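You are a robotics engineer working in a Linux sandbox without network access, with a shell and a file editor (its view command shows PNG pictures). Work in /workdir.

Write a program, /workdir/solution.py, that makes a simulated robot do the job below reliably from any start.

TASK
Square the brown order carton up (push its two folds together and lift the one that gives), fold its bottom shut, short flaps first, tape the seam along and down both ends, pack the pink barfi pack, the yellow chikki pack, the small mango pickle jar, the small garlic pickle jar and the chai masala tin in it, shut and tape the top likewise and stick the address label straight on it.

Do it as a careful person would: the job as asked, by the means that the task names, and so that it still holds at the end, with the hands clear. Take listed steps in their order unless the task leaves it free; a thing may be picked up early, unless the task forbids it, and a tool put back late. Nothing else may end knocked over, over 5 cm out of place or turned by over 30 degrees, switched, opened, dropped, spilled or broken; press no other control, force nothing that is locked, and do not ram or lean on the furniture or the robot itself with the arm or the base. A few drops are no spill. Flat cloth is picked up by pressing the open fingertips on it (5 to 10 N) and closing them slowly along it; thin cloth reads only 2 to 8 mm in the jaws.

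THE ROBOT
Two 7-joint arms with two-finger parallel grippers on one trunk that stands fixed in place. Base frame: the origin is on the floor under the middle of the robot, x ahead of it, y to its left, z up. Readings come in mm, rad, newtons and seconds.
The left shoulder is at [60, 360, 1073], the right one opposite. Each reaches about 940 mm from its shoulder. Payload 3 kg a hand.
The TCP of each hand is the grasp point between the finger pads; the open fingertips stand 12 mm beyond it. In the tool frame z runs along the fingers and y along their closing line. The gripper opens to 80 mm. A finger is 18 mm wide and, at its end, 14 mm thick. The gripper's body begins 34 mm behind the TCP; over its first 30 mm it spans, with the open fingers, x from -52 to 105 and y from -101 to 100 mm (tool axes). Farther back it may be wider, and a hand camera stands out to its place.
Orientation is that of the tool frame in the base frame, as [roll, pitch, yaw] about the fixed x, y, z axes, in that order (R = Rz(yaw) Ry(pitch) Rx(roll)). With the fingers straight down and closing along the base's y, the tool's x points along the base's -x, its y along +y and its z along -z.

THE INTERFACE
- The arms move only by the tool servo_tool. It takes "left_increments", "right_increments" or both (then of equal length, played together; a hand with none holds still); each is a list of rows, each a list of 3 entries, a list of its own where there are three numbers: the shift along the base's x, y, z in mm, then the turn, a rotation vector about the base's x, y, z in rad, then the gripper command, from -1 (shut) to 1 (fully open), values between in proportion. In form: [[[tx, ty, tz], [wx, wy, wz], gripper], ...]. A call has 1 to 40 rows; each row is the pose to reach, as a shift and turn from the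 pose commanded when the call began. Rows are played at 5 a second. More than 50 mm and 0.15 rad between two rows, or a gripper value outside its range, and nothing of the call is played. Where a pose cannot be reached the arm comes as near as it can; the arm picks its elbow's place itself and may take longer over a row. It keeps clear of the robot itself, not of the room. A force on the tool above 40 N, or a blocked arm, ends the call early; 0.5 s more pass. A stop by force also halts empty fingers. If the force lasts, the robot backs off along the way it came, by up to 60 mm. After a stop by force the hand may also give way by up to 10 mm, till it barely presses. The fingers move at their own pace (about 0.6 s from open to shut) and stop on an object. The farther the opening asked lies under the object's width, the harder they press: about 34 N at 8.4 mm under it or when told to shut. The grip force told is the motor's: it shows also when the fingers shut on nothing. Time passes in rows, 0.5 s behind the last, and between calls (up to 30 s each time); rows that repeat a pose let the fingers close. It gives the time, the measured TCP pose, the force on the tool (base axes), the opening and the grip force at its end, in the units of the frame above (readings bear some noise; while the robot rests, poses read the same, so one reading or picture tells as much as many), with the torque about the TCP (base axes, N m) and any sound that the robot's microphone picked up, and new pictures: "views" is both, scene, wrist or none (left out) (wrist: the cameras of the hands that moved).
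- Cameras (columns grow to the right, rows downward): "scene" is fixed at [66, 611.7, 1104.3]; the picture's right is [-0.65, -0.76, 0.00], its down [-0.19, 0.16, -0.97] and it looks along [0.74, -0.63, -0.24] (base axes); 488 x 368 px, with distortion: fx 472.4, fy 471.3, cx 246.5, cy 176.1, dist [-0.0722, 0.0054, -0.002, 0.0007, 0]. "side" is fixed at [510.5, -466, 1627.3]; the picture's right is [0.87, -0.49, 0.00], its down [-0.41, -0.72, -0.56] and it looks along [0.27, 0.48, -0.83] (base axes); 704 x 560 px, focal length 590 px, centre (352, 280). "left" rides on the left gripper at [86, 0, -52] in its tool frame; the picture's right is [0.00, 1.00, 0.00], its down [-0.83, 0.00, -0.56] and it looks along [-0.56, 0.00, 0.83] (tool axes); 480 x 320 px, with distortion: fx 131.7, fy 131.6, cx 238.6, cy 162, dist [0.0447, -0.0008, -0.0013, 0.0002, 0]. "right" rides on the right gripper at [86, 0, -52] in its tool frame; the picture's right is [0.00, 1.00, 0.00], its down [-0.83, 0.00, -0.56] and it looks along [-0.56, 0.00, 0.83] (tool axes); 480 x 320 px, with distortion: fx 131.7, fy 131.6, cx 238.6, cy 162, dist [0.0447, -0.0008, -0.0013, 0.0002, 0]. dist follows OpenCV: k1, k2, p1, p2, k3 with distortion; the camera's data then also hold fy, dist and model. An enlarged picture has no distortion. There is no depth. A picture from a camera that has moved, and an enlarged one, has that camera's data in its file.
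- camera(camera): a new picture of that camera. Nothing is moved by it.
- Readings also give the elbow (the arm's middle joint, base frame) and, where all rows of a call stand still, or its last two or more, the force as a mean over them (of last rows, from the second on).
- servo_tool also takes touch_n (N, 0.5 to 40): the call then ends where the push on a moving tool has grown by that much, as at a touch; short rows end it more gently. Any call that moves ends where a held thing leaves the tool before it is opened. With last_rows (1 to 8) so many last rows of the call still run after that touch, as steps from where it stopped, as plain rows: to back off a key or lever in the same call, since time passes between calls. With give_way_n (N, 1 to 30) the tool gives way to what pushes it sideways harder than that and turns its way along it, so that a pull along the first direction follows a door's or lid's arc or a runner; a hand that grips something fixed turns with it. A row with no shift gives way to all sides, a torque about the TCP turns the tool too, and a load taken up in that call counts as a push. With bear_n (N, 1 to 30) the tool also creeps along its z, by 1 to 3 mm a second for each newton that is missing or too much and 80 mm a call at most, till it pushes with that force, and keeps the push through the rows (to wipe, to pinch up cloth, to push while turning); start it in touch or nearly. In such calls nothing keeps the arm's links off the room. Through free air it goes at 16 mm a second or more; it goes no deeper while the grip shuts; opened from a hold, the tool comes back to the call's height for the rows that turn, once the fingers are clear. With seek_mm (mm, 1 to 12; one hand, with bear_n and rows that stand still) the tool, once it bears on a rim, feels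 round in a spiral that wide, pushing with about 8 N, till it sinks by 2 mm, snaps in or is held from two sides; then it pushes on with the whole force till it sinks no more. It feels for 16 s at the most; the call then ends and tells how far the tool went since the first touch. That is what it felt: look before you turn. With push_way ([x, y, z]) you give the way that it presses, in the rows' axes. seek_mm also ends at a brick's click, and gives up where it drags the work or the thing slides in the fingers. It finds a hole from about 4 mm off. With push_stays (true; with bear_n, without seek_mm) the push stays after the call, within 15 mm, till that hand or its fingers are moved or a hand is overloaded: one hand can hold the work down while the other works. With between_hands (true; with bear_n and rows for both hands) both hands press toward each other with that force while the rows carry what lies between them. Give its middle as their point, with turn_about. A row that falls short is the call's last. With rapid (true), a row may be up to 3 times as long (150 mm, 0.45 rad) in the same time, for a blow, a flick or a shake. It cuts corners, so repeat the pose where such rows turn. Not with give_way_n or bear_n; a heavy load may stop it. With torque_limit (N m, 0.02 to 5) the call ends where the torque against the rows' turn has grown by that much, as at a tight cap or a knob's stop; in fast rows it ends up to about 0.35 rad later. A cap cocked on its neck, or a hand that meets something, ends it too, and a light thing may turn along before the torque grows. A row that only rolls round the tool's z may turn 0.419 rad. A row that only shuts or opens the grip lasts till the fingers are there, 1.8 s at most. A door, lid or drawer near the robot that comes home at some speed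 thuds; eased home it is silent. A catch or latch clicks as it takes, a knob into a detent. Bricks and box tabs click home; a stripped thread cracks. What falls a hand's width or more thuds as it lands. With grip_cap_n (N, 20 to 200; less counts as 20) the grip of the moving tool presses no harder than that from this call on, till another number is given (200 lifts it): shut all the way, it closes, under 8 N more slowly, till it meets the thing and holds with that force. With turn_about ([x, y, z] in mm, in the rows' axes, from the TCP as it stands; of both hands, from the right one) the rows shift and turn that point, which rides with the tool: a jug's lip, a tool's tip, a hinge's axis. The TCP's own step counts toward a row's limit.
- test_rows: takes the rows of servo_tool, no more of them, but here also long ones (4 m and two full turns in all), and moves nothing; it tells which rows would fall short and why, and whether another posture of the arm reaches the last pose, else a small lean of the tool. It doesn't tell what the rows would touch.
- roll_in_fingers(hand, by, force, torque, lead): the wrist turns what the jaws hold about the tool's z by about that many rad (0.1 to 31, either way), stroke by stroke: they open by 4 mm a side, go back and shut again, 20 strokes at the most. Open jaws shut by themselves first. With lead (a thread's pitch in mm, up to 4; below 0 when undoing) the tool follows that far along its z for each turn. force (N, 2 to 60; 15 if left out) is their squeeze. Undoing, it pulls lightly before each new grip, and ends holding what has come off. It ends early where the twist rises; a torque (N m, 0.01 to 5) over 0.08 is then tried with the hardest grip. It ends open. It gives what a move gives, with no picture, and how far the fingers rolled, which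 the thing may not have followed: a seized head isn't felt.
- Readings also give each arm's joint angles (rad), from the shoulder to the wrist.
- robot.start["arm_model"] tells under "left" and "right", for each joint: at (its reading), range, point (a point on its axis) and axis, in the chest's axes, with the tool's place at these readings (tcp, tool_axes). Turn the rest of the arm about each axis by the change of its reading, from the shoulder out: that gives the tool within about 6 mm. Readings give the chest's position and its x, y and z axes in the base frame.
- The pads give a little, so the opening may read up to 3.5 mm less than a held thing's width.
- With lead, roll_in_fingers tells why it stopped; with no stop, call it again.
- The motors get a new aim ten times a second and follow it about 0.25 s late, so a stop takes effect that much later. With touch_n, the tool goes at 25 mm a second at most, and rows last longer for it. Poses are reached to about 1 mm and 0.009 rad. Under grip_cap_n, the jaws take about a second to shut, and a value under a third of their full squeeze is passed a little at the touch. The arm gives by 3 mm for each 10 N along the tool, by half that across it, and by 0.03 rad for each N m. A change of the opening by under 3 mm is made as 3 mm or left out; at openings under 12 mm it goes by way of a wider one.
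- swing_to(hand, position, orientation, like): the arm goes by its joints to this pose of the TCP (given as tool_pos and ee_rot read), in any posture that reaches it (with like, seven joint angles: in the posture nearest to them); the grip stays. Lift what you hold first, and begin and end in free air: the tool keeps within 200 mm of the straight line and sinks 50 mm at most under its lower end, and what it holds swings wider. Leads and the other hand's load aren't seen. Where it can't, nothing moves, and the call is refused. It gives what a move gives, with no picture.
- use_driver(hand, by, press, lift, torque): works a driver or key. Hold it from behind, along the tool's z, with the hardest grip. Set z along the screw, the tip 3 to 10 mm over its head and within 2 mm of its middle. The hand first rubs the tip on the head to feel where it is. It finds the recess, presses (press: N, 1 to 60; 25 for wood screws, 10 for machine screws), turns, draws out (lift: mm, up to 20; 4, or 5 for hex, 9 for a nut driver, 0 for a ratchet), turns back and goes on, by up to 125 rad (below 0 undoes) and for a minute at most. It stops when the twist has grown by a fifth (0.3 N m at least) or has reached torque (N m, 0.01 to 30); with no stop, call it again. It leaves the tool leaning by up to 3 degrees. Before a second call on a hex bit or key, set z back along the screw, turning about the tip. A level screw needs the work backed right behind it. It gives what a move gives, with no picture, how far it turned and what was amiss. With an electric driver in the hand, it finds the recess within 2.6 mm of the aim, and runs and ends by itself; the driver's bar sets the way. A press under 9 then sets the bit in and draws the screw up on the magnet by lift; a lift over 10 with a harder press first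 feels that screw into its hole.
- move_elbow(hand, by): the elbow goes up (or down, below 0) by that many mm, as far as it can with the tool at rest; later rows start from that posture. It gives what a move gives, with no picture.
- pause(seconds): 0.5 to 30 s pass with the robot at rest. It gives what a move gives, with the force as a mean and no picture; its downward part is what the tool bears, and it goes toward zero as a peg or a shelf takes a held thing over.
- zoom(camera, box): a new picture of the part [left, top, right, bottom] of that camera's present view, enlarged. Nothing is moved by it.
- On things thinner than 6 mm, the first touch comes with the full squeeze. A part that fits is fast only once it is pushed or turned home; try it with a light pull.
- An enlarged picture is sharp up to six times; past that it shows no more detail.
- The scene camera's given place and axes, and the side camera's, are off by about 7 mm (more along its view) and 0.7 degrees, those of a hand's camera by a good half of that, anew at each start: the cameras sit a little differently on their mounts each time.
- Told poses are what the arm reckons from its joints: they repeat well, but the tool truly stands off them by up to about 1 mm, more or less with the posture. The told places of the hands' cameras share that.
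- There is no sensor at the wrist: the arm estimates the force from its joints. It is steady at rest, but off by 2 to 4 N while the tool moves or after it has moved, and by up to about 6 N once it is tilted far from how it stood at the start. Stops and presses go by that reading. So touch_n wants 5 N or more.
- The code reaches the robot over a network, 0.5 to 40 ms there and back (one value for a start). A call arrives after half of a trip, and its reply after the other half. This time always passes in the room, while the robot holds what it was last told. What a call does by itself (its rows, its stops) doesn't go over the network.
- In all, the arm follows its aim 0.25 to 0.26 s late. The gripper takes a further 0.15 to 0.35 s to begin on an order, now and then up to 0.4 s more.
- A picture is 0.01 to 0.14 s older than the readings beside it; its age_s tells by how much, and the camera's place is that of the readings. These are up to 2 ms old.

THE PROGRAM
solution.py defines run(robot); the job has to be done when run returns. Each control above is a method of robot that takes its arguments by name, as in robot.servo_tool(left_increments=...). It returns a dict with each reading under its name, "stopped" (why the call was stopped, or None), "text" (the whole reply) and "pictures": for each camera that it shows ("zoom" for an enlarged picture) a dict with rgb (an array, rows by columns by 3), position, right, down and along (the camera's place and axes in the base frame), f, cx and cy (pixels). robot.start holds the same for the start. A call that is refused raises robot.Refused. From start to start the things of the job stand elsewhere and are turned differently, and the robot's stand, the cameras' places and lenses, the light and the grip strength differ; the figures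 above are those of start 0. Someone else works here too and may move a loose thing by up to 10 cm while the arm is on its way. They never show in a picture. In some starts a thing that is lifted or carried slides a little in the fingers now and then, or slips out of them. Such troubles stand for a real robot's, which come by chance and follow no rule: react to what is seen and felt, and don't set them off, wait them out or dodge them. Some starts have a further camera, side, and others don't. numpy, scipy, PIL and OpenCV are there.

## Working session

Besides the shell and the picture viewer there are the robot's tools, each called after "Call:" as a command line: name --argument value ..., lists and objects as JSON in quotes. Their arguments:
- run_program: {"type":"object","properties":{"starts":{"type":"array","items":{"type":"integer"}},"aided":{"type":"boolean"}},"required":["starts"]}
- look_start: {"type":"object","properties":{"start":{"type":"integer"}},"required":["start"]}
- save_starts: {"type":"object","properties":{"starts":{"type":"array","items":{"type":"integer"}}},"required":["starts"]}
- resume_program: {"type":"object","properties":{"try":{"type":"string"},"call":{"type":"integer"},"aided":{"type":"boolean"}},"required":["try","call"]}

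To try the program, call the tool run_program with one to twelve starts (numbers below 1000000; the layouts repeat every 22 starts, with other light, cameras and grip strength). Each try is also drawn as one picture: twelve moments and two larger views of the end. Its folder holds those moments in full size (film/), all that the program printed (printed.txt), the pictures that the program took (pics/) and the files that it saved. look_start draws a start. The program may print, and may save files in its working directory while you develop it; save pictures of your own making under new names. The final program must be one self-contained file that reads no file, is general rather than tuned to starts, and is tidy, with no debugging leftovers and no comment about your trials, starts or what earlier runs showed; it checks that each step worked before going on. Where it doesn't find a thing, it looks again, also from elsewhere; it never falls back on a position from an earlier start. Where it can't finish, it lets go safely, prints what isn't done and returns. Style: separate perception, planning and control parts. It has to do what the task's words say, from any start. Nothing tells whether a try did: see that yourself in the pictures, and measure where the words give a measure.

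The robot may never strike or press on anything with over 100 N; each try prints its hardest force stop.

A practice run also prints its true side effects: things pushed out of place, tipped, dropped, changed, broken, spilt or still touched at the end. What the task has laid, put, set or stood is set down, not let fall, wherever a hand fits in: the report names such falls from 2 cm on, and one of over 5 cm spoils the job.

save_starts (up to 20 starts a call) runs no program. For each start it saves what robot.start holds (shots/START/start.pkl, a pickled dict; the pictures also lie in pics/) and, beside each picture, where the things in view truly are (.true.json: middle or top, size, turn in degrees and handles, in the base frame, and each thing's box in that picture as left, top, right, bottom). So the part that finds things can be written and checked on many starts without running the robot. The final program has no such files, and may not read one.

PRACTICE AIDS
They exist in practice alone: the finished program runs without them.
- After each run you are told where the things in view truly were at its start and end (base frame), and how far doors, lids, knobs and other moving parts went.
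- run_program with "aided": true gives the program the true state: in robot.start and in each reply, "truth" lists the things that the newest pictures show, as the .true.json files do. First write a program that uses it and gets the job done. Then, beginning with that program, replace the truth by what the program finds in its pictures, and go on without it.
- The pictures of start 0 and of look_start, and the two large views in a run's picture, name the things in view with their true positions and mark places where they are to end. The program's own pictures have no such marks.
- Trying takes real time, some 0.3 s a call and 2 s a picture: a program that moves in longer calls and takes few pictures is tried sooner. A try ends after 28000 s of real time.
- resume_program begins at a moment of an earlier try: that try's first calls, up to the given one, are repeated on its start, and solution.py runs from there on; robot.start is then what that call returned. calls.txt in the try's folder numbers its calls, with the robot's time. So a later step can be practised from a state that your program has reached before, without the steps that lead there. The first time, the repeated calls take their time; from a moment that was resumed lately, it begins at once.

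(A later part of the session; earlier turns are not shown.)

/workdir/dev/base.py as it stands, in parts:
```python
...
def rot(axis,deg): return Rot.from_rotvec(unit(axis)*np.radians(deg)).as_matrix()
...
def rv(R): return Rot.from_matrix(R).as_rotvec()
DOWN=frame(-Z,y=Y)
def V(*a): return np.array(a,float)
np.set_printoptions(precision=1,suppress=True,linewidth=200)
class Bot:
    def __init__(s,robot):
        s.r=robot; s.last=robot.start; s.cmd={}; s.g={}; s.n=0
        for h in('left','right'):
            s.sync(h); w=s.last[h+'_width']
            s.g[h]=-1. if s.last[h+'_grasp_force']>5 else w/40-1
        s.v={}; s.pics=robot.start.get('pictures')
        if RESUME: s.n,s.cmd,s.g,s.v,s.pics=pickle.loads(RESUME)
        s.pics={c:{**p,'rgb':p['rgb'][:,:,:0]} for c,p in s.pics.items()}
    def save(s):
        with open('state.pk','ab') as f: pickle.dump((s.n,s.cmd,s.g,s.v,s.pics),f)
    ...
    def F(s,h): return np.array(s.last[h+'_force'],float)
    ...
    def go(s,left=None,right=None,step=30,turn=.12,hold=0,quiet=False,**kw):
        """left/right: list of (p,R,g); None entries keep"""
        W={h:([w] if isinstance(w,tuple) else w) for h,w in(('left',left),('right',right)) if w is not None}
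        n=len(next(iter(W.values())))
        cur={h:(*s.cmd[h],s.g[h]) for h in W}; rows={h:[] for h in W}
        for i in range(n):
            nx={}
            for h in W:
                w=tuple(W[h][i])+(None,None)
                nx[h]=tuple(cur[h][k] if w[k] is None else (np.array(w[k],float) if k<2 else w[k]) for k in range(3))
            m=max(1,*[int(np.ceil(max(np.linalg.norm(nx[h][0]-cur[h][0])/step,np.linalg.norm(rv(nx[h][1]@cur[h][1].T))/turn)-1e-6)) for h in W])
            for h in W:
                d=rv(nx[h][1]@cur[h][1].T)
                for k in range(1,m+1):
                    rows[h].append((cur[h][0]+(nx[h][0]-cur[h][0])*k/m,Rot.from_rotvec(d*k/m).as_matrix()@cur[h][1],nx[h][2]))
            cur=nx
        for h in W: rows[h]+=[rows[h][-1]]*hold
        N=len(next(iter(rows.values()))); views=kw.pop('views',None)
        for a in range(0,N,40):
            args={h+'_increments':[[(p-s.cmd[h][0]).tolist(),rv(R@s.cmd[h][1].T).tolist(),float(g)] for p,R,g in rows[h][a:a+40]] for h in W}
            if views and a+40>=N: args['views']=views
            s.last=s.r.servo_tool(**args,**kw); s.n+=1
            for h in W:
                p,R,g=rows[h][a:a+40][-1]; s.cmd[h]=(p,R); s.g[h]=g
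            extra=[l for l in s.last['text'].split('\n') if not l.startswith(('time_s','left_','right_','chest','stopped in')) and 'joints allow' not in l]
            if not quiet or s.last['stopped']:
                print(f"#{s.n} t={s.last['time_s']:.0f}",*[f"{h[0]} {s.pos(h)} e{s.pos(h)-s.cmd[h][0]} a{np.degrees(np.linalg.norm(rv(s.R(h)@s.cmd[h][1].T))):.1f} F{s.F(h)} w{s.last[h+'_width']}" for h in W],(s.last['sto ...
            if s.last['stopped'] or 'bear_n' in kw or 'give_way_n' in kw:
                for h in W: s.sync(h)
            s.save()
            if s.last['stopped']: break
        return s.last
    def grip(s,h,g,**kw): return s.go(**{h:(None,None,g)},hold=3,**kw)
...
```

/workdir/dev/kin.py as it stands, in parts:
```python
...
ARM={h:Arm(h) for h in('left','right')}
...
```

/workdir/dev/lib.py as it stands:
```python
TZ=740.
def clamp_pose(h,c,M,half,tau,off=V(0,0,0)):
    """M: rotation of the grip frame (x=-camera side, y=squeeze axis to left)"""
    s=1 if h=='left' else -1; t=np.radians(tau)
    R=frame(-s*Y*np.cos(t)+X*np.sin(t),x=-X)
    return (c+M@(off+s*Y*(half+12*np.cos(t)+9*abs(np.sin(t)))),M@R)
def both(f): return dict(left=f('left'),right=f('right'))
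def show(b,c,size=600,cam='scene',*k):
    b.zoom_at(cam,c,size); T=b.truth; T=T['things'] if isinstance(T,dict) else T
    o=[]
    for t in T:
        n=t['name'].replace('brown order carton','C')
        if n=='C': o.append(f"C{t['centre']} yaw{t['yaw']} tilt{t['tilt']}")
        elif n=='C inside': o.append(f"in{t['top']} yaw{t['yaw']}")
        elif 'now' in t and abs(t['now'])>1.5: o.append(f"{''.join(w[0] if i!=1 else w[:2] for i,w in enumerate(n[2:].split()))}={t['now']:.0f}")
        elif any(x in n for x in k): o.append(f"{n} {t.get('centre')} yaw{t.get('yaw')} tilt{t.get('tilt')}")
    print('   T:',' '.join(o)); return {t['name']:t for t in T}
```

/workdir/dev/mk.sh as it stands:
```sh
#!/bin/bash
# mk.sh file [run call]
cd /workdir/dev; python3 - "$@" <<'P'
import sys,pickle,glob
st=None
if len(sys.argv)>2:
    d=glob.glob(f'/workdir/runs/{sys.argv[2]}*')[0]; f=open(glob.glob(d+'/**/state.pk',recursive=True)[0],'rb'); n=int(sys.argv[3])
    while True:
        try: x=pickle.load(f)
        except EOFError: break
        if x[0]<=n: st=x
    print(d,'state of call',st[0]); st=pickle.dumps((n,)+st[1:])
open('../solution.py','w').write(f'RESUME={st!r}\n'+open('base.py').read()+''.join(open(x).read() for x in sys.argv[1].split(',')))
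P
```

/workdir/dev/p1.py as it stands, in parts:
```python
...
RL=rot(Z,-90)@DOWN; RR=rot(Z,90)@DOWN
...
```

Call:
run_program --starts '[1,5]' --aided true

```text
start 1: the program ran to its end; ended at 95 s after 29 calls; force stops 2, the hardest at 57 N; side effects: none; picture: runs/034_start1/film.png
truly, at the start (base frame, mm): brown order carton middle [719.0, 32.0, 742.0], turned -88.0 degrees; pink barfi pack middle [811.0, 332.0, 758.0], turned -20.0 degrees; brown order carton inside top [675.0, 31.0, 828.0], turned -88.0 degrees; yellow chikki pack middle [841.0, 223.0, 755.0], turned -11.0 degrees; small mango pickle jar middle [602.0, 244.0, 761.0], turned -57.0 degrees; small garlic pickle jar middle [678.0, 386.0, 761.0], turned -71.0 degrees; chai masala tin middle [689.0, 267.0, 761.0], turned -102.0 degrees; address label middle [909.0, -258.0, 815.0], turned -91.0 degrees; brown order carton back bottom flap middle [632.0, -141.0, 752.0], turned to 0.0 degrees (shut 90.0, open 0.0); brown order carton right bottom flap middle [637.0, -176.0, 745.0], turned to -0.0 degrees (shut 90.0, open 0.0); brown order carton back wall middle [726.0, -137.0, 752.0], turned to 178.0 degrees (shut 90.0, open 0.0); brown order carton right wall middle [727.0, -173.0, 745.0], turned to 2.0 degrees (shut 90.0, open 0.0); brown order carton front bottom flap middle [625.0, 29.0, 742.0], turned to 0.0 degrees (shut 90.0, open 0.0); brown order carton back top flap middle [819.0, -134.0, 752.0], turned to 0.0 degrees (shut 90.0, open 0.0); brown order carton left bottom flap middle [628.0, 64.0, 749.0], turned to 0.0 degrees (shut 90.0, open 0.0); brown order carton right top flap middle [817.0, -169.0, 745.0], turned to -0.0 degrees (shut 90.0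, open 0.0)
truly, at the end (base frame, mm): brown order carton middle [649.0, 44.0, 742.0], turned -90.0 degrees; pink barfi pack middle [811.0, 332.0, 758.0], turned -20.0 degrees; brown order carton inside top [604.0, 44.0, 828.0], turned -90.0 degrees; yellow chikki pack middle [841.0, 223.0, 755.0], turned -11.0 degrees; small mango pickle jar middle [598.0, 226.0, 761.0], turned -58.0 degrees; small garlic pickle jar middle [678.0, 386.0, 761.0], turned -71.0 degrees; chai masala tin middle [689.0, 267.0, 761.0], turned -102.0 degrees; address label middle [909.0, -258.0, 815.0], turned -91.0 degrees; brown order carton back top flap middle [742.0, -126.0, 758.0], turned to 0.0 degrees (shut 90.0, open 0.0); brown order carton right top flap middle [738.0, -161.0, 748.0], turned to -0.0 degrees (shut 90.0, open 0.0); brown order carton back wall middle [648.0, -125.0, 758.0], turned to 176.0 degrees (shut 90.0, open 0.0); brown order carton right wall middle [648.0, -161.0, 748.0], turned to 4.0 degrees (shut 90.0, open 0.0); brown order carton left top flap middle [739.0, 79.0, 752.0], turned to 0.0 degrees (shut 90.0, open 0.0); brown order carton right bottom flap middle [558.0, -160.0, 748.0], turned to 0.0 degrees (shut 90.0, open 0.0); brown order carton back bottom flap middle [554.0, -125.0, 758.0], turned to 0.0 degrees (shut 90.0, open 0.0); brown order carton left wall middle [649.0, 80.0, 752.0], turned to 4.0 degrees (shut 90.0, open 0.0)
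truly, parts that move: brown order carton back bottom flap turns from 90 (shut) to 0 (open) degrees: 0 at the start, 0 to 0 on the way, 0 at the end; brown order carton right bottom flap turns from 90 (shut) to 0 (open) degrees: -0 at the start, -0 to -0 on the way, 0 at the end; brown order carton back wall turns from 90 (shut) to 0 (open) degrees: 178 at the start, 90 to 178 on the way, 176 at the end; brown order carton right wall turns from 90 (shut) to 0 (open) degrees: 2 at the start, 2 to 90 on the way, 4 at the end; brown order carton front bottom flap turns from 90 (shut) to 0 (open) degrees: 0 at the start, 0 to 0.3 on the way, 0.3 at the end; brown order carton back top flap turns from 90 (shut) to 0 (open) degrees: 0 at the start, 0 to 0 on the way, 0 at the end; brown order carton left bottom flap turns from 90 (shut) to 0 (open) degrees: 0 at the start, 0 to 0 on the way, 0 at the end; brown order carton right top flap turns from 90 (shut) to 0 (open) degrees: -0 at the start, -0 to -0 on the way, -0 at the end
-2.4  0.6] w48.1  
#5 t=19 l [649.7  70.1 753.5] e[-0.3  0.5 -0.5] a0.3 F[1.5 3.4 0.3] w48.1 r [ 650.1 -316.3  866.7] e[ 0.1 -0.  -0.7] a0.4 F[0.6 0.3 1.1] w48.1  
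#6 t=22 l [649.8  88.4 759.3] e[-0.2  0.8  0.7] a0.5 F[-0.2  1.7 -0.4] w48.1 r [ 650.  -225.8  915.3] e[0.  0.1 1.3] a0.3 F[ 0.5 -2.6  3.6] w48.1  
   T: C[650.0, -59.0, 742.0] yaw-90.0 tilt0 in[606.0, -59.0, 828.0] yaw-90.0 lwa=78 rwa=78 bwa=102
#10 t=29 r [ 651.  -192.3  867.3] e[1.  0.1 9.5] a0.4 F[-1.3 -2.5  3. ] w48.1 stopped in row 7 (right hand): the force on the tool changed by as much as was asked; the  
   T: C[651.0, -58.0, 742.0] yaw-90.0 tilt0 in[606.0, -58.0, 829.0] yaw-90.0 rwa=90 lwa=90 bwa=90
#13 t=34 l [650.3  -9.  925.1] e[0.3 1.  0.1] a0.6 F[ 1.1 -0.4 -0.9] w48.1  
#15 t=40 l [649.9 102.8 884.6] e[-0.1  1.3  0.3] a0.6 F[-0.4 -0.6 -0.8] w48.1  
   T: C[649.0, 41.0, 742.0] yaw-90.0 tilt0 in[604.0, 41.0, 828.0] yaw-90.0 lwa=31 rwa=31 bwa=149
#18 t=74 l [650.   -8.7 944.1] e[0.  1.3 0.1] a0.6 F[ 0.   0.4 -1. ] w48.1  
   T: C[649.0, 41.0, 742.0] yaw-90.0 tilt0 in[604.0, 41.0, 828.0] yaw-90.0 bwa=149 lwa=31 rwa=31
#21 t=83 l [653.9 193.9 879.9] e[ 4.9  3.5 19.4] a3.4 F[ 5.1 -2.1 -0.1] w40.0 r [ 647.7 -108.6  867. ] e[-1.3 -0.2  6.5] a0.5 F[ 6.4 -1.4  0.9] w40.0 stopped in row 5 (left hand): the force on the tool passed its limit at 57 N (the readings stops so far: 1, the hardest at 57 N
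#22 t=85 l [654.4 183.4 878.9] e[ 5.4 11.  18.4] a5.2 F[ 4.2 -2.3 -1.9] w40.0 r [647.9 -95.2 863. ] e[-1.1 -4.8  2.5] a0.5 F[ 4.8 -0.4  1.4] w40.0 stopped in row 9 (left hand): the force on the tool passed its limit at 49 N (the readings stops so far: 2, the hardest at 57 N
#23 t=89 l [696.3 170.6 930.1] e[ 0.  -1.8  0.1] a1.1 F[ 4.1 -2.5 -3.4] w40.0 r [697.5 -92.7 929.3] e[ 1.2 -2.3 -0.7] a0.3 F[ 4.8 -0.9  4. ] w40.0  stops so far: 2, the hardest at 57 N
   T: C[649.0, 44.0, 742.0] yaw-90.0 tilt0 in[604.0, 44.0, 828.0] yaw-90.0 bwa=176 rwa=4 lwa=4
#25 t=91 l [721.5 171.5 884.6] e[-0.5 -0.9  0.1] a1.3 F[ 2.  -2.3 -1.7] w40.0 r [722.5 -92.8 883.6] e[ 0.5 -2.4 -0.9] a0.2 F[ 3.7 -0.7  1.5] w40.0  stops so far: 2, the hardest at 57 N
   T: C[649.0, 44.0, 742.0] yaw-90.0 tilt0 in[604.0, 44.0, 828.0] yaw-90.0 bwa=176 rwa=4 lwa=4
#27 t=92 l [721.4 171.6 875.9] e[-0.6 -0.8 -0.6] a1.3 F[ 2.  -1.8 -1.9] w40.0 r [722.7 -93.2 876.2] e[ 0.7 -2.8 -0.3] a0.2 F[ 3.4 -0.5  2.6] w40.0  stops so far: 2, the hardest at 57 N
   T: C[649.0, 44.0, 742.0] yaw-90.0 tilt0 in[604.0, 44.0, 828.0] yaw-90.0 bwa=176 rwa=4 lwa=4

start 5: the program ran to its end; ended at 92 s after 29 calls; force stops 0; side effects: none; picture: runs/034_start5/film.png
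truly, at the start (base frame, mm): brown order carton middle [722.0, 62.0, 742.0], turned -87.0 degrees; pink barfi pack middle [788.0, 357.0, 758.0], turned 7.0 degrees; brown order carton inside top [678.0, 60.0, 828.0], turned -87.0 degrees; yellow chikki pack middle [899.0, 223.0, 755.0], turned -20.0 degrees; small mango pickle jar middle [659.0, 239.0, 761.0], turned -73.0 degrees; small garlic pickle jar middle [633.0, 341.0, 761.0], turned -88.0 degrees; chai masala tin middle [750.0, 252.0, 761.0], turned -93.0 degrees; address label middle [911.0, -274.0, 815.0], turned -82.0 degrees; brown order carton back bottom flap middle [637.0, -113.0, 752.0], turned to 0.0 degrees (shut 90.0, open 0.0); brown order carton right bottom flap middle [642.0, -147.0, 745.0], turned to -0.0 degrees (shut 90.0, open 0.0); brown order carton back wall middle [730.0, -108.0, 752.0], turned to 178.0 degrees (shut 90.0, open 0.0); brown order carton right wall middle [732.0, -143.0, 745.0], turned to 2.0 degrees (shut 90.0, open 0.0); brown order carton front bottom flap middle [628.0, 57.0, 742.0], turned to 0.0 degrees (shut 90.0, open 0.0); brown order carton left bottom flap middle [630.0, 92.0, 749.0], turned to 0.0 degrees (shut 90.0, open 0.0); brown order carton back top flap middle [824.0, -103.0, 752.0], turned to 0.0 degrees (shut 90.0, open 0.0); brown order carton right top flap middle [822.0, -139.0, 745.0], turned to -0.0 degrees (shut 90.0, open 0.0)
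truly, at the end (base frame, mm): brown order carton middle [665.0, -68.0, 876.0], turned -62.0 degrees; pink barfi pack middle [788.0, 357.0, 758.0], turned 7.0 degrees; brown order carton inside top [742.0, -27.0, 921.0], turned -62.0 degrees; yellow chikki pack middle [899.0, 223.0, 755.0], turned -20.0 degrees; small mango pickle jar middle [659.0, 239.0, 761.0], turned -73.0 degrees; small garlic pickle jar middle [633.0, 341.0, 761.0], turned -88.0 degrees; chai masala tin middle [750.0, 252.0, 761.0], turned -93.0 degrees; address label middle [911.0, -274.0, 815.0], turned -82.0 degrees; brown order carton left wall middle [695.0, 49.0, 876.0], turned to 67.1 degrees (shut 90.0, open 0.0); brown order carton left bottom flap middle [695.0, 49.0, 966.0], turned to -0.0 degrees (shut 90.0, open 0.0); brown order carton right wall middle [808.0, -167.0, 876.0], turned to 67.1 degrees (shut 90.0, open 0.0); brown order carton left top flap middle [695.0, 49.0, 787.0], turned to -0.0 degrees (shut 90.0, open 0.0); brown order carton right bottom flap middle [808.0, -167.0, 966.0], turned to 0.1 degrees (shut 90.0, open 0.0); brown order carton right top flap middle [808.0, -167.0, 787.0], turned to 0.1 degrees (shut 90.0, open 0.0); brown order carton back wall middle [838.0, -51.0, 876.0], turned to 112.9 degrees (shut 90.0, open 0.0); brown order carton front bottom flap middle [665.0, -68.0, 970.0], turned to 0.2 degrees (shut 90.0, open 0.0)
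truly, parts that move: brown order carton back bottom flap turns from 90 (shut) to 0 (open) degrees: 0 at the start, 0 to 0 on the way, 0 at the end; brown order carton right bottom flap turns from 90 (shut) to 0 (open) degrees: -0 at the start, -0 to 0.1 on the way, 0.1 at the end; brown order carton back wall turns from 90 (shut) to 0 (open) degrees: 178 at the start, 46.8 to 178 on the way, 112.9 at the end; brown order carton right wall turns from 90 (shut) to 0 (open) degrees: 2 at the start, 2 to 133.2 on the way, 67.1 at the end; brown order carton front bottom flap turns from 90 (shut) to 0 (open) degrees: 0 at the start, 0 to 0.2 on the way, 0.2 at the end; brown order carton left bottom flap turns from 90 (shut) to 0 (open) degrees: 0 at the start, 0 to 0 on the way, -0 at the end; brown order carton back top flap turns from 90 (shut) to 0 (open) degrees: 0 at the start, 0 to 0 on the way, 0 at the end; brown order carton right top flap turns from 90 (shut) to 0 (open) degrees: -0 at the start, -0 to 0.1 on the way, 0.1 at the end
#3 t=8 l [717.1 190.3 753.5] e[ 1.  15.  -0.5] a0.9 F[-2.8 25.5  2.8] w47.9 r [ 739.1 -237.8  753.5] e[  2.2 -15.9  -0.5] a0.8 F[  0.5 -28.4   0.7] w47.9  
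#4 t=13 l [715.1 192.6 753.3] e[-0.1  1.2 -0.7] a0.3 F[-1.   3.5 -2.1] w47.9 r [ 735.6 -195.6  867.2] e[ 0.2 -1.7 -0.2] a0.2 F[ 0.3 -4.5 -0.5] w47.9  
#5 t=18 l [650.   70.2 753.8] e[ 0.   0.6 -0.2] a0.4 F[-2.1  2.6  0.7] w48.2 r [ 649.9 -316.8  867.7] e[-0.1 -0.5  0.3] a0.2 F[ 0.1 -3.1  0.6] w47.9  
#6 t=22 l [650.1  88.4 758.6] e[0.1 0.8 0. ] a0.5 F[-2.5  4.2  1.4] w47.9 r [ 650.  -226.5  915.7] e[ 0.  -0.6  1.7] a0.3 F[-0.5 -5.8  3.4] w47.9  
   T: C[650.0, -62.0, 742.0] yaw-90.0 tilt0 in[606.0, -62.0, 828.0] yaw-90.0 lwa=79 rwa=79 bwa=101
#10 t=28 r [ 650.8 -193.4  867.3] e[ 0.8 -1.   9.5] a0.6 F[ 0.3 -4.8  3.1] w47.9 stopped in row 7 (right hand): the force on the tool changed by as much as was asked; the  
   T: C[651.0, -59.0, 742.0] yaw-90.0 tilt0 in[606.0, -59.0, 828.0] yaw-90.0 rwa=90 lwa=90 bwa=90
#13 t=34 l [651.   -8.5 930.2] e[1.  1.5 5.2] a0.5 F[-2.5  1.   9.3] w47.5  
#15 t=39 l [650.6 103.2 884.3] e[0.6 1.7 0. ] a0.6 F[-1.6  0.8  2.9] w47.9  
   T: C[652.0, -64.0, 742.0] yaw-89.0 tilt0 in[607.0, -64.0, 828.0] yaw-89.0 bwa=47 lwa=133 rwa=133
#18 t=74 l [650.1  -8.4 943.6] e[ 0.1  1.6 -0.4] a0.6 F[-2.5  0.3 -0.5] w47.9  
   T: C[651.0, -70.0, 742.0] yaw-90.0 tilt0 in[606.0, -71.0, 828.0] yaw-90.0 bwa=90 lwa=90 rwa=90
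#22 t=83 l [652.5  69.7 859.9] e[ 1.5  8.3 -0.6] a0.7 F[-2.8 15.   2.8] w39.9 r [ 651.  -207.6  858.9] e[ 0.  -6.2 -1.6] a0.5 F[ -1.9 -12.6   2.1] w39.6  
#23 t=86 l [699.3  70.  928.4] e[ 2.1  8.6 -1.6] a0.7 F[-3.7 12.5 -0.1] w40.3 r [ 696.8 -207.5  928.1] e[-0.4 -6.1 -1.9] a0.7 F[ -0.5 -11.2   0.5] w39.9  
   T: C[609.0, -68.0, 851.0] yaw-90.0 tilt50 in[646.0, -69.0, 942.0] yaw-90.0 lwa=90 rwa=90 bwa=90
#25 t=89 l [722.3  63.8 884.1] e[ 0.3  2.4 -0.4] a0.4 F[-2.8  1.8 -0.3] w39.9 r [ 721.  -200.1  882.8] e[-1.   1.3 -1.7] a0.7 F[-1.4 -2.6  2.3] w39.9  
   T: C[628.0, -59.0, 864.0] yaw-66.0 tilt66 in[684.0, -35.0, 940.0] yaw-66.0 rwa=63 lwa=63 bwa=117 ftof=3
#27 t=90 l [722.5  63.5 876.3] e[ 0.5  2.1 -0.2] a0.4 F[-3.9  1.6  1.5] w39.9 r [ 721.2 -200.1  875.3] e[-0.8  1.3 -1.2] a0.8 F[-1.  -2.6  2.2] w39.9  
   T: C[665.0, -68.0, 876.0] yaw-62.0 tilt90 in[742.0, -27.0, 921.0] yaw-62.0 lwa=67 rwa=67 bwa=113
```

```bash
cd /workdir/dev; cat > e10.py <<'P'
def run(robot):
    b=Bot(robot)
    C=rot(Z,-1); off=V(0,0,32); c=V(661,-125,828.5); p=V(661,-60,930)
    b.go(**both(lambda h:[clamp_pose(h,c,C,125,20,off),clamp_pose(h,c+V(0,0,10),C,125,0,off)]),step=5,quiet=True)
    b.go(**both(lambda h:[clamp_pose(h,c+V(0,0,10),C,117,0,off)]),step=2,hold=2); off=off+V(0,0,10)
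    for a in (0,30,50,55,60,65,75,90):
        b.go(**both(lambda h:[clamp_pose(h,p,C@rot(Y,a),117,0,off)]),step=15,turn=.1,hold=1)
        if a>40: show(b,p)
        if abs(b.F('left')[1])<5: break
P
./mk.sh lib.py,e10.py 027 44
```

```text
/workdir/runs/027_start0 state of call 44
```

Call:
resume_program --try "027_start0" --call 44 --aided true

```text
start 0: the program ran to its end; ended at 166 s after 16 calls; force stops 0; side effects: order carton right is still touched; order carton left is still touched; picture: runs/035_start0/film.png
truly, at the start (base frame, mm): brown order carton middle [666.0, 41.0, 742.0], turned -91.0 degrees; pink barfi pack middle [820.0, 323.0, 758.0], turned 4.0 degrees; brown order carton inside top [622.0, 42.0, 828.0], turned -91.0 degrees; yellow chikki pack middle [874.0, 240.0, 755.0], turned 12.0 degrees; small mango pickle jar middle [638.0, 236.0, 761.0], turned -77.0 degrees; small garlic pickle jar middle [715.0, 328.0, 761.0], turned -95.0 degrees; chai masala tin middle [759.0, 214.0, 761.0], turned -94.0 degrees; address label middle [885.0, -272.0, 815.0], turned -120.0 degrees; brown order carton back bottom flap middle [569.0, -127.0, 752.0], turned to 0.0 degrees (shut 90.0, open 0.0); brown order carton right bottom flap middle [572.0, -162.0, 745.0], turned to -0.0 degrees (shut 90.0, open 0.0); brown order carton back wall middle [663.0, -129.0, 752.0], turned to 178.0 degrees (shut 90.0, open 0.0); brown order carton front bottom flap middle [573.0, 43.0, 742.0], turned to 0.0 degrees (shut 90.0, open 0.0); brown order carton right wall middle [662.0, -164.0, 745.0], turned to 2.0 degrees (shut 90.0, open 0.0); brown order carton left bottom flap middle [577.0, 78.0, 749.0], turned to 0.0 degrees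 (shut 90.0, open 0.0); brown order carton left wall middle [667.0, 76.0, 749.0], turned to 2.0 degrees (shut 90.0, open 0.0); brown order carton back top flap middle [757.0, -131.0, 752.0], turned to 0.0 degrees (shut 90.0, open 0.0)
truly, at the end (base frame, mm): brown order carton middle [576.0, -58.0, 924.0], turned -91.0 degrees; pink barfi pack middle [820.0, 323.0, 758.0], turned 4.0 degrees; brown order carton inside top [662.0, -60.0, 970.0], turned -91.0 degrees; yellow chikki pack middle [874.0, 240.0, 755.0], turned 12.0 degrees; small mango pickle jar middle [638.0, 236.0, 761.0], turned -77.0 degrees; small garlic pickle jar middle [715.0, 328.0, 761.0], turned -95.0 degrees; chai masala tin middle [759.0, 214.0, 761.0], turned -93.0 degrees; address label middle [885.0, -272.0, 815.0], turned -120.0 degrees; brown order carton left wall middle [666.0, 62.0, 925.0], turned to 90.6 degrees (shut 90.0, open 0.0); brown order carton right wall middle [660.0, -181.0, 926.0], turned to 90.6 degrees (shut 90.0, open 0.0); brown order carton left bottom flap middle [665.0, 62.0, 1015.0], turned to 1.0 degrees (shut 90.0, open 0.0); brown order carton right bottom flap middle [658.0, -181.0, 1016.0], turned to 0.1 degrees (shut 90.0, open 0.0); brown order carton right top flap middle [662.0, -182.0, 836.0], turned to 0.1 degrees (shut 90.0, open 0.0); brown order carton left top flap middle [668.0, 61.0, 835.0], turned to 1.0 degrees (shut 90.0, open 0.0); brown order carton back wall middle [750.0, -61.0, 928.0], turned to 89.5 degrees (shut 90.0, open 0.0); brown order carton back bottom flap middle [748.0, -60.0, 1021.0], turned to 0.0 degrees (shut 90.0, open 0.0)
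truly, parts that move: brown order carton back bottom flap turns from 90 (shut) to 0 (open) degrees: 0 at the start, 0 to 0 on the way, 0 at the end; brown order carton right bottom flap turns from 90 (shut) to 0 (open) degrees: -0 at the start, -0 to 0.1 on the way, 0.1 at the end; brown order carton back wall turns from 90 (shut) to 0 (open) degrees: 178 at the start, 88.9 to 178 on the way, 89.5 at the end; brown order carton front bottom flap turns from 90 (shut) to 0 (open) degrees: 0 at the start, 0 to 0 on the way, 0 at the end; brown order carton right wall turns from 90 (shut) to 0 (open) degrees: 2 at the start, 2 to 91.1 on the way, 90.6 at the end; brown order carton left bottom flap turns from 90 (shut) to 0 (open) degrees: 0 at the start, 0 to 1 on the way, 1 at the end; brown order carton left wall turns from 90 (shut) to 0 (open) degrees: 2 at the start, 2 to 91.1 on the way, 90.6 at the end; brown order carton back top flap turns from 90 (shut) to 0 (open) degrees: 0 at the start, -0.9 to 0 on the way, -0.9 at the end
#46 t=154 l [665.8  11.5 869.8] e[ 2.5  7.5 -0.7] a0.5 F[ 2.  11.  -4.1] w40.0 r [ 658.9 -259.8  870.1] e[ 0.2 -5.8 -0.4] a0.2 F[  0.9 -13.7  -2.1] w40.0  
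#47 t=157 l [665.5  76.9 970.4] e[ 2.2  7.9 -1.6] a0.5 F[ 4.2 10.7 -7.3] w40.0 r [ 659.8 -194.3  971.1] e[ 1.1 -5.3 -0.9] a0.3 F[  2.6 -12.1  -1.5] w40.0  
#48 t=159 l [686.8  76.  965.3] e[ 2.6  7.4 -1.1] a0.5 F[ 2.  10.9 -5. ] w40.0 r [ 680.5 -195.1  965.9] e[ 0.8 -5.8 -0.5] a0.1 F[ -0.2 -12.1  -2.6] w40.0  
#49 t=160 l [698.3  75.6 955.7] e[ 2.9  7.2 -1.3] a0.7 F[ 2.7 11.2 -5.7] w40.0 r [ 691.2 -195.6  955.9] e[ 0.3 -6.1 -1.1] a0.3 F[ -0.3 -10.8  -1.5] w40.0  
   T: C[599.0, -58.0, 871.0] yaw-92.0 tilt49 in[636.0, -59.0, 961.0] yaw-92.0 lwa=90 rwa=90 bwa=90
#51 t=161 l [699.4  75.9 952.8] e[ 1.7  7.5 -1.3] a0.5 F[ 2.5 10.4 -6. ] w40.0 r [ 693.8 -195.4  952.6] e[ 0.7 -5.8 -1.5] a0.3 F[ -0.5 -10.9  -2.4] w40.0  
   T: C[594.0, -58.0, 877.0] yaw-91.0 tilt55 in[638.0, -59.0, 963.0] yaw-91.0 lwa=90 rwa=90 bwa=90
#53 t=162 l [702.5  76.3 950.4] e[ 2.9  8.  -0.6] a0.3 F[ 3.3 10.1 -5.3] w40.0 r [ 695.5 -195.4  950.1] e[ 0.4 -5.8 -0.9] a0.3 F[ -0.6 -10.4  -3.2] w40.0  
   T: C[590.0, -58.0, 883.0] yaw-92.0 tilt59 in[642.0, -59.0, 965.0] yaw-92.0 lwa=90 rwa=90 bwa=90
#55 t=163 l [704.2  76.3 946.8] e[ 2.9  8.  -0.9] a0.7 F[ 3.3 10.6 -3.7] w40.0 r [ 697.2 -195.   946.9] e[ 0.4 -5.4 -0.8] a0.5 F[ -1.5 -11.3  -3.3] w40.0  
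   T: C[586.0, -57.0, 889.0] yaw-92.0 tilt64 in[645.0, -59.0, 967.0] yaw-92.0 lwa=90 rwa=90 bwa=90
#57 t=164 l [706.7  75.7 939.9] e[ 2.9  7.4 -1. ] a0.7 F[ 2.4 10.9 -5.3] w40.0 r [ 699.5 -195.5  939.7] e[ 0.2 -5.8 -1.2] a0.2 F[  0.7 -11.   -3.4] w40.0  
   T: C[581.0, -58.0, 902.0] yaw-92.0 tilt74 in[652.0, -60.0, 969.0] yaw-92.0 lwa=91 rwa=91 bwa=89
#59 t=166 l [707.5  75.8 928.8] e[ 2.3  7.6 -1.2] a0.6 F[ 3.5 10.7 -4.8] w40.0 r [ 701.3 -195.7  929.4] e[ 0.6 -6.  -0.6] a0.0 F[  0.2 -11.9  -2.3] w40.0  
   T: C[576.0, -58.0, 924.0] yaw-91.0 tilt89 in[662.0, -60.0, 970.0] yaw-91.0 lwa=91 rwa=91 bwa=90
```

```bash
cd /workdir/dev; cat > e10.py <<'P'
def run(robot):
    b=Bot(robot)
    C=rot(Z,-1); off=V(0,0,42); c=V(680,-60,880); M=C@rot(Y,90)
    b.go(**both(lambda h:[clamp_pose(h,c,M,117,0,off)]),step=10,hold=1); show(b,c)
    b.go(**both(lambda h:[clamp_pose(h,c,M,128,0,off)]),step=2,hold=1); show(b,c)
    b.go(**both(lambda h:[clamp_pose(h,c+V(0,0,20),M,190,0,off)]),step=15,quiet=True); T=show(b,c)
    b.go(left=[(V(690,220,1080),),(V(700,100,1100),RL,-.2)],right=[(V(690,-400,1050),),(V(600,-400,1050),DOWN)],quiet=True); T=show(b,c)
    t=T['brown order carton']; C=rot(Z,t['yaw']+90); c=V(*t['centre'])+C@V(86.75,0,0)
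    R=C@RL; p=c+C@V(86.75,0,136.5-16)
    b.go(left=[(p+V(0,0,50),R,-.2),(p,)],step=20,hold=1); b.grip('left',-1); show(b,c)
    c1=V(690,-50,c[2]); A=90-(t['yaw']+90)
    W=[(c+(c1-c)*k+rot(Z,A*k)@(p-c)+V(0,0,1),rot(Z,A*k)@R) for k in np.linspace(0,1,10)]
    b.go(left=W,step=10,turn=.08,hold=2); show(b,c)
    b.go(left=(W[-1][0]-V(0,0,1),),step=3,hold=2); b.grip('left',-.2,quiet=True)
    b.go(left=(W[-1][0]+V(0,0,80),),quiet=True); show(b,c)
P
./mk.sh lib.py,p1.py,e10.py 035 60
```

```text
/workdir/runs/035_start0 state of call 59
```

Call:
resume_program --try "035_start0" --call 60 --aided true

```text
start 0: the program ran to its end; ended at 189 s after 17 calls; force stops 0; side effects: none; picture: runs/036_start0/film.png
truly, at the start (base frame, mm): brown order carton middle [666.0, 41.0, 742.0], turned -91.0 degrees; pink barfi pack middle [820.0, 323.0, 758.0], turned 4.0 degrees; brown order carton inside top [622.0, 42.0, 828.0], turned -91.0 degrees; yellow chikki pack middle [874.0, 240.0, 755.0], turned 12.0 degrees; small mango pickle jar middle [638.0, 236.0, 761.0], turned -77.0 degrees; small garlic pickle jar middle [715.0, 328.0, 761.0], turned -95.0 degrees; chai masala tin middle [759.0, 214.0, 761.0], turned -94.0 degrees; address label middle [885.0, -272.0, 815.0], turned -120.0 degrees; brown order carton back bottom flap middle [569.0, -127.0, 752.0], turned to 0.0 degrees (shut 90.0, open 0.0); brown order carton right bottom flap middle [572.0, -162.0, 745.0], turned to -0.0 degrees (shut 90.0, open 0.0); brown order carton back wall middle [663.0, -129.0, 752.0], turned to 178.0 degrees (shut 90.0, open 0.0); brown order carton front bottom flap middle [573.0, 43.0, 742.0], turned to 0.0 degrees (shut 90.0, open 0.0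); brown order carton right wall middle [662.0, -164.0, 745.0], turned to 2.0 degrees (shut 90.0, open 0.0); brown order carton left bottom flap middle [577.0, 78.0, 749.0], turned to 0.0 degrees (shut 90.0, open 0.0); brown order carton left wall middle [667.0, 76.0, 749.0], turned to 2.0 degrees (shut 90.0, open 0.0); brown order carton back top flap middle [757.0, -131.0, 752.0], turned to 0.0 degrees (shut 90.0, open 0.0)
truly, at the end (base frame, mm): brown order carton middle [594.0, -57.0, 876.0], turned -91.0 degrees; pink barfi pack middle [820.0, 323.0, 758.0], turned 4.0 degrees; brown order carton inside top [681.0, -60.0, 921.0], turned -91.0 degrees; yellow chikki pack middle [874.0, 240.0, 755.0], turned 12.0 degrees; small mango pickle jar middle [638.0, 236.0, 761.0], turned -77.0 degrees; small garlic pickle jar middle [715.0, 328.0, 761.0], turned -95.0 degrees; chai masala tin middle [759.0, 214.0, 761.0], turned -93.0 degrees; address label middle [885.0, -272.0, 815.0], turned -120.0 degrees; brown order carton right bottom flap middle [678.0, -181.0, 966.0], turned to 0.1 degrees (shut 90.0, open 0.0); brown order carton right wall middle [678.0, -181.0, 876.0], turned to 90.3 degrees (shut 90.0, open 0.0); brown order carton left bottom flap middle [684.0, 62.0, 966.0], turned to 1.0 degrees (shut 90.0, open 0.0); brown order carton right top flap middle [678.0, -181.0, 787.0], turned to 0.1 degrees (shut 90.0, open 0.0); brown order carton front bottom flap middle [594.0, -57.0, 970.0], turned to 0.0 degrees (shut 90.0, open 0.0); brown order carton left wall middle [684.0, 63.0, 876.0], turned to 90.3 degrees (shut 90.0, open 0.0); brown order carton back bottom flap middle [768.0, -61.0, 970.0], turned to 0.0 degrees (shut 90.0, open 0.0);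 red tape gun middle [859.0, -463.0, 769.0], turned 5.0 degrees
truly, parts that move: brown order carton back bottom flap turns from 90 (shut) to 0 (open) degrees: 0 at the start, 0 to 0 on the way, 0 at the end; brown order carton right bottom flap turns from 90 (shut) to 0 (open) degrees: -0 at the start, -0 to 0.1 on the way, 0.1 at the end; brown order carton back wall turns from 90 (shut) to 0 (open) degrees: 178 at the start, 88.9 to 178 on the way, 89.7 at the end; brown order carton front bottom flap turns from 90 (shut) to 0 (open) degrees: 0 at the start, 0 to 0 on the way, 0 at the end; brown order carton right wall turns from 90 (shut) to 0 (open) degrees: 2 at the start, 2 to 91.1 on the way, 90.3 at the end; brown order carton left bottom flap turns from 90 (shut) to 0 (open) degrees: 0 at the start, 0 to 1 on the way, 1 at the end; brown order carton left wall turns from 90 (shut) to 0 (open) degrees: 2 at the start, 2 to 91.1 on the way, 90.3 at the end; brown order carton back top flap turns from 90 (shut) to 0 (open) degrees: 0 at the start, -0.9 to 0 on the way, -0.9 at the end
#61 t=168 l [727.6  76.  879.8] e[ 3.4  7.8 -0.2] a0.4 F[ 4.  10.  -2.3] w40.0 r [ 719.9 -195.3  879.1] e[ 0.2 -5.6 -0.9] a0.3 F[ -0.3 -15.2  -1.9] w39.8  
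   T: C[596.0, -58.0, 876.0] yaw-92.0 tilt90 in[682.0, -61.0, 921.0] yaw-92.0 lwa=91 rwa=91 bwa=89
#63 t=170 l [725.9  80.3 879.7] e[ 1.5  1.1 -0.3] a0.5 F[ 2.  -1.4 -5.1] w40.0 r [ 719.1 -199.6  879.8] e[-0.5  1.1 -0.2] a0.1 F[ 0.2 -1.6 -2.1] w40.0  
   T: C[594.0, -57.0, 876.0] yaw-91.0 tilt90 in[681.0, -60.0, 921.0] yaw-91.0 lwa=90 rwa=90 bwa=90
   T: C[594.0, -57.0, 876.0] yaw-91.0 tilt90 in[681.0, -60.0, 921.0] yaw-91.0 lwa=90 rwa=90 bwa=90
   T: C[594.0, -57.0, 876.0] yaw-91.0 tilt90 in[681.0, -60.0, 921.0] yaw-91.0 lwa=90 rwa=90 bwa=90
#69 t=176 l [ 694.   169.4 1084.8] e[-73.5 229.4  88.3] a106.9 F[ 4.1 -2.  -2.9] w32.0  left hand out of reach, approached as far as the arm can: row 1 (row 1: the arm is stretched; short by 15.0 mm and 0.0 rad)
#70 t=178 l [ 694.   169.5 1084.8] e[-73.5 229.5  88.3] a106.9 F[ 4.3 -2.5 -2.9] w0.0  
   T: C[594.0, -57.0, 876.0] yaw-91.0 tilt90 in[681.0, -60.0, 921.0] yaw-91.0 lwa=90 rwa=90 bwa=90
#72 t=185 l [ 616.7  266.4 1086.1] e[-73.3 229.6  88.6] a107.0 F[ 0.5  1.5 -6. ] w0.0  
   T: C[594.0, -57.0, 876.0] yaw-91.0 tilt90 in[681.0, -60.0, 921.0] yaw-91.0 rwa=90 lwa=90
#74 t=186 l [ 617.   266.2 1085.1] e[-73.  229.4  88.6] a106.9 F[ 0.2  0.9 -6.2] w0.0  
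   T: C[594.0, -57.0, 876.0] yaw-91.0 tilt90 in[681.0, -60.0, 921.0] yaw-91.0 rwa=90 lwa=90
```

```bash
cd /workdir/dev; python3 - <<'P'
s=open('base.py').read()
s=s.replace("            if not quiet or s.last['stopped']:","            short='out of reach' in s.last['text']\n            if not quiet or s.last['stopped'] or short:")
s=s.replace("            if s.last['stopped'] or 'bear_n' in kw","            if short: s.save(); raise SystemExit('short')\n            if s.last['stopped'] or 'bear_n' in kw")
s=s.replace("raise SystemExit('short')","raise Short()").replace("class Bot:","class Short(Exception): pass\nclass Bot:")
open('base.py','w').write(s)
P
cat > e10.py <<'P'
def run(robot):
    b=Bot(robot)
    c=V(681,-60,876); C=rot(Z,-1); R=C@RL; p=c+C@V(86.75,0,136.5-16)
    Rl=b.cmd['left'][1]; Rr=b.cmd['right'][1]
    b.go(left=[(V(690,170,980),rot(X,45)@Rl),(V(720,120,1060),R,-.2)],right=[(V(660,-300,980),rot(X,-45)@Rr),(V(620,-330,1050),RR)],quiet=True)
    b.go(left=[(p+V(0,0,50),R,-.2),(p,)],step=20,hold=1); b.grip('left',-1); show(b,c)
    c1=V(690,-50,c[2]); A=91
    W=[(c+(c1-c)*k+rot(Z,A*k)@(p-c)+V(0,0,1),rot(Z,A*k)@R) for k in np.linspace(0,1,10)]
    b.go(left=W,step=10,turn=.08,hold=2); show(b,c)
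    b.go(left=(W[-1][0]-V(0,0,1),),step=3,hold=2); b.grip('left',-.2,quiet=True)
    b.go(left=(W[-1][0]+V(0,0,80),),quiet=True); show(b,c)
P
./mk.sh lib.py,p1.py,e10.py 036 66; python3 - <<'P'
exec(open('/workdir/dev/kin.py').read())
M=rot(Y,90); exec(open('/workdir/dev/lib.py').read())
Rl=clamp_pose('left',V(0,0,0),M,117,0)[1]; print(Rl, rot(X,90)@Rl, rot(Z,-90)@DOWN)
for h in ARM: print(ARM[h].lim.round(2).tolist())
P
```

```text
/workdir/runs/036_start0 state of call 65
[[-0. -1.  0.]
 [ 0.  0. -1.]
 [ 1. -0.  0.]] [[-0. -1.  0.]
 [-1.  0. -0.]
 [ 0. -0. -1.]] [[-0.  1.  0.]
 [ 1.  0.  0.]
 [ 0.  0. -1.]]
[[-2.86, 2.86], [-1.73, 1.73], [-2.86, 2.86], [0.1, 3.04], [-2.86, 2.86], [-0.58, 3.12], [-3.65, 2.08]]
[[-2.86, 2.86], [-1.73, 1.73], [-2.86, 2.86], [0.1, 3.04], [-2.86, 2.86], [-0.58, 3.12], [-3.65, 2.08]]
```

Call:
resume_program --try "036_start0" --call 66 --aided true

```text
start 0: the program crashed; ended at 177 s after 1 calls; force stops 0; side effects: none; picture: runs/037_start0/film.png
truly, at the start (base frame, mm): brown order carton middle [666.0, 41.0, 742.0], turned -91.0 degrees; pink barfi pack middle [820.0, 323.0, 758.0], turned 4.0 degrees; brown order carton inside top [622.0, 42.0, 828.0], turned -91.0 degrees; yellow chikki pack middle [874.0, 240.0, 755.0], turned 12.0 degrees; small mango pickle jar middle [638.0, 236.0, 761.0], turned -77.0 degrees; small garlic pickle jar middle [715.0, 328.0, 761.0], turned -95.0 degrees; chai masala tin middle [759.0, 214.0, 761.0], turned -94.0 degrees; address label middle [885.0, -272.0, 815.0], turned -120.0 degrees; brown order carton back bottom flap middle [569.0, -127.0, 752.0], turned to 0.0 degrees (shut 90.0, open 0.0); brown order carton right bottom flap middle [572.0,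 -162.0, 745.0], turned to -0.0 degrees (shut 90.0, open 0.0); brown order carton back wall middle [663.0, -129.0, 752.0], turned to 178.0 degrees (shut 90.0, open 0.0); brown order carton front bottom flap middle [573.0, 43.0, 742.0], turned to 0.0 degrees (shut 90.0, open 0.0); brown order carton right wall middle [662.0, -164.0, 745.0], turned to 2.0 degrees (shut 90.0, open 0.0); brown order carton left bottom flap middle [577.0, 78.0, 749.0], turned to 0.0 degrees (shut 90.0, open 0.0); brown order carton left wall middle [667.0, 76.0, 749.0], turned to 2.0 degrees (shut 90.0, open 0.0); brown order carton back top flap middle [757.0, -131.0, 752.0], turned to 0.0 degrees (shut 90.0, open 0.0)
truly, at the end (base frame, mm): brown order carton middle [594.0, -57.0, 876.0], turned -91.0 degrees; pink barfi pack middle [820.0, 323.0, 758.0], turned 4.0 degrees; brown order carton inside top [681.0, -60.0, 921.0], turned -91.0 degrees; yellow chikki pack middle [874.0, 240.0, 755.0], turned 12.0 degrees; small mango pickle jar middle [638.0, 236.0, 761.0], turned -77.0 degrees; small garlic pickle jar middle [715.0, 328.0, 761.0], turned -95.0 degrees; chai masala tin middle [759.0, 214.0, 761.0], turned -93.0 degrees; address label middle [885.0, -272.0, 815.0], turned -120.0 degrees; brown order carton left bottom flap middle [684.0, 62.0, 966.0], turned to 1.0 degrees (shut 90.0, open 0.0); brown order carton right bottom flap middle [678.0, -181.0, 966.0], turned to 0.1 degrees (shut 90.0, open 0.0); brown order carton left wall middle [684.0, 63.0, 876.0], turned to 90.3 degrees (shut 90.0, open 0.0); brown order carton right wall middle [678.0, -181.0, 876.0], turned to 90.3 degrees (shut 90.0, open 0.0); brown order carton back bottom flap middle [768.0, -61.0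, 970.0], turned to 0.0 degrees (shut 90.0, open 0.0); brown order carton front bottom flap middle [594.0, -57.0, 970.0], turned to 0.0 degrees (shut 90.0, open 0.0); brown order carton left top flap middle [684.0, 62.0, 787.0], turned to 1.0 degrees (shut 90.0, open 0.0); brown order carton right top flap middle [678.0, -181.0, 787.0], turned to 0.1 degrees (shut 90.0, open 0.0)
truly, parts that move: brown order carton back bottom flap turns from 90 (shut) to 0 (open) degrees: 0 at the start, 0 to 0 on the way, 0 at the end; brown order carton right bottom flap turns from 90 (shut) to 0 (open) degrees: -0 at the start, -0 to 0.1 on the way, 0.1 at the end; brown order carton back wall turns from 90 (shut) to 0 (open) degrees: 178 at the start, 89.2 to 178 on the way, 89.7 at the end; brown order carton front bottom flap turns from 90 (shut) to 0 (open) degrees: 0 at the start, 0 to 0 on the way, 0 at the end; brown order carton right wall turns from 90 (shut) to 0 (open) degrees: 2 at the start, 2 to 90.8 on the way, 90.3 at the end; brown order carton left bottom flap turns from 90 (shut) to 0 (open) degrees: 0 at the start, 0 to 1 on the way, 1 at the end; brown order carton left wall turns from 90 (shut) to 0 (open) degrees: 2 at the start, 2 to 90.8 on the way, 90.3 at the end; brown order carton back top flap turns from 90 (shut) to 0 (open) degrees: 0 at the start, 0 to 0 on the way, 0 at the end
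#67 t=177 l [ 700.3  152.3 1010. ] e[-19.7  32.3 -50. ] a116.9 F[ 0.8  0.5 -3.2] w32.0 r [ 644.2 -309.2 1005.9] e[ 24.2  20.8 -44.1] a113.0 F[ 0.8 -0.4 -0.9] w40.0  left hand out of reach, approached as far as the arm can: row 17 (row 17: joint 7 at its end (1 is at the shoulder); short by 1.0 mm and 0.07 rad)
Traceback (most recent call last):
  File "solution.py", line 172, in run
    b.go(left=[(V(690,170,980),rot(X,45)@Rl),(V(720,120,1060),R,-.2)],right=[(V(660,-300,980),rot(X,-45)@Rr),(V(620,-330,1050),RR)],quiet=True)
    ~~~~^^^^^^^^^^^^^^^^^^^^^^^^^^^^^^^^^^^^^^^^^^^^^^^^^^^^^^^^^^^^^^^^^^^^^^^^^^^^^^^^^^^^^^^^^^^^^^^^^^^^^^^^^^^^^^^^^^^^^^^^^^^^^^^^^^^^^^^
  File "solution.py", line 63, in go
    if short: s.save(); raise Short()
                        ^^^^^^^^^^^^^
<run_path>.Short
```

```bash
cd /workdir/dev; python3 - <<'P'
s=open('base.py').read()
s=s.replace("class Short(Exception)",'''def lean_yaw(h,R):
    z=R[:,2]; a=np.cross(-Z,z); n=np.linalg.norm(a); lean=a/n*np.arctan2(n,-z[2]) if n>1e-9 else np.zeros(3)
    M=Rot.from_rotvec(-lean).as_matrix()@R@DOWN.T; yaw=np.arctan2(M[1,0],M[0,0]); mid=np.radians(-40 if h=='left' else 40)
    return np.r_[lean[:2],(yaw-mid+np.pi)%(2*np.pi)-np.pi+mid]
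def from_ly(v): return Rot.from_rotvec([v[0],v[1],0]).as_matrix()@Rot.from_rotvec([0,0,v[2]]).as_matrix()@DOWN
def blend(h,A,B):
    d=rv(B@A.T)
    if np.linalg.norm(d)<.8: return (lambda k: Rot.from_rotvec(d*k).as_matrix()@A),np.linalg.norm(d)
    a,b=lean_yaw(h,A),lean_yaw(h,B); f=lambda k: from_ly(a+(b-a)*k)
    return f,max(np.linalg.norm(rv(f(k+.1)@f(k).T)) for k in np.arange(10)/10)*10
class Short(Exception)''')
s=s.replace("            m=max(1,*[int(np.ceil(max(np.linalg.norm(nx[h][0]-cur[h][0])/step,np.linalg.norm(rv(nx[h][1]@cur[h][1].T))/turn)-1e-6)) for h in W])","            bl={h:blend(h,cur[h][1],nx[h][1]) for h in W}\n            m=max(1,*[int(np.ceil(max(np.linalg.norm(nx[h][0]-cur[h][0])/step,bl[h][1]/turn)-1e-6)) for h in W])")
s=s.replace("                d=rv(nx[h][1]@cur[h][1].T)\n","").replace("Rot.from_rotvec(d*k/m).as_matrix()@cur[h][1],nx[h][2]","bl[h][0](k/m),nx[h][2]")
open('base.py','w').write(s)
s=open('mk.sh').read()
s=s.replace("for x in sys.argv[1].split(',')))","for x in sys.argv[1].split(','))+'''\n_run=run\ndef run(robot):\n    try: _run(robot)\n    except Short: pass\n''')")
open('mk.sh','w').write(s)
s=open('e10.py').read()
s=s.replace("(V(690,170,980),rot(X,45)@Rl)","(V(690,150,960),rot(X,25)@Rl)").replace("(V(660,-300,980),rot(X,-45)@Rr)","(V(660,-290,960),rot(X,-25)@Rr)")
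open('e10.py','w').write(s)
P
./mk.sh lib.py,p1.py,e10.py 036 66
```

```text
/workdir/runs/036_start0 state of call 65
```

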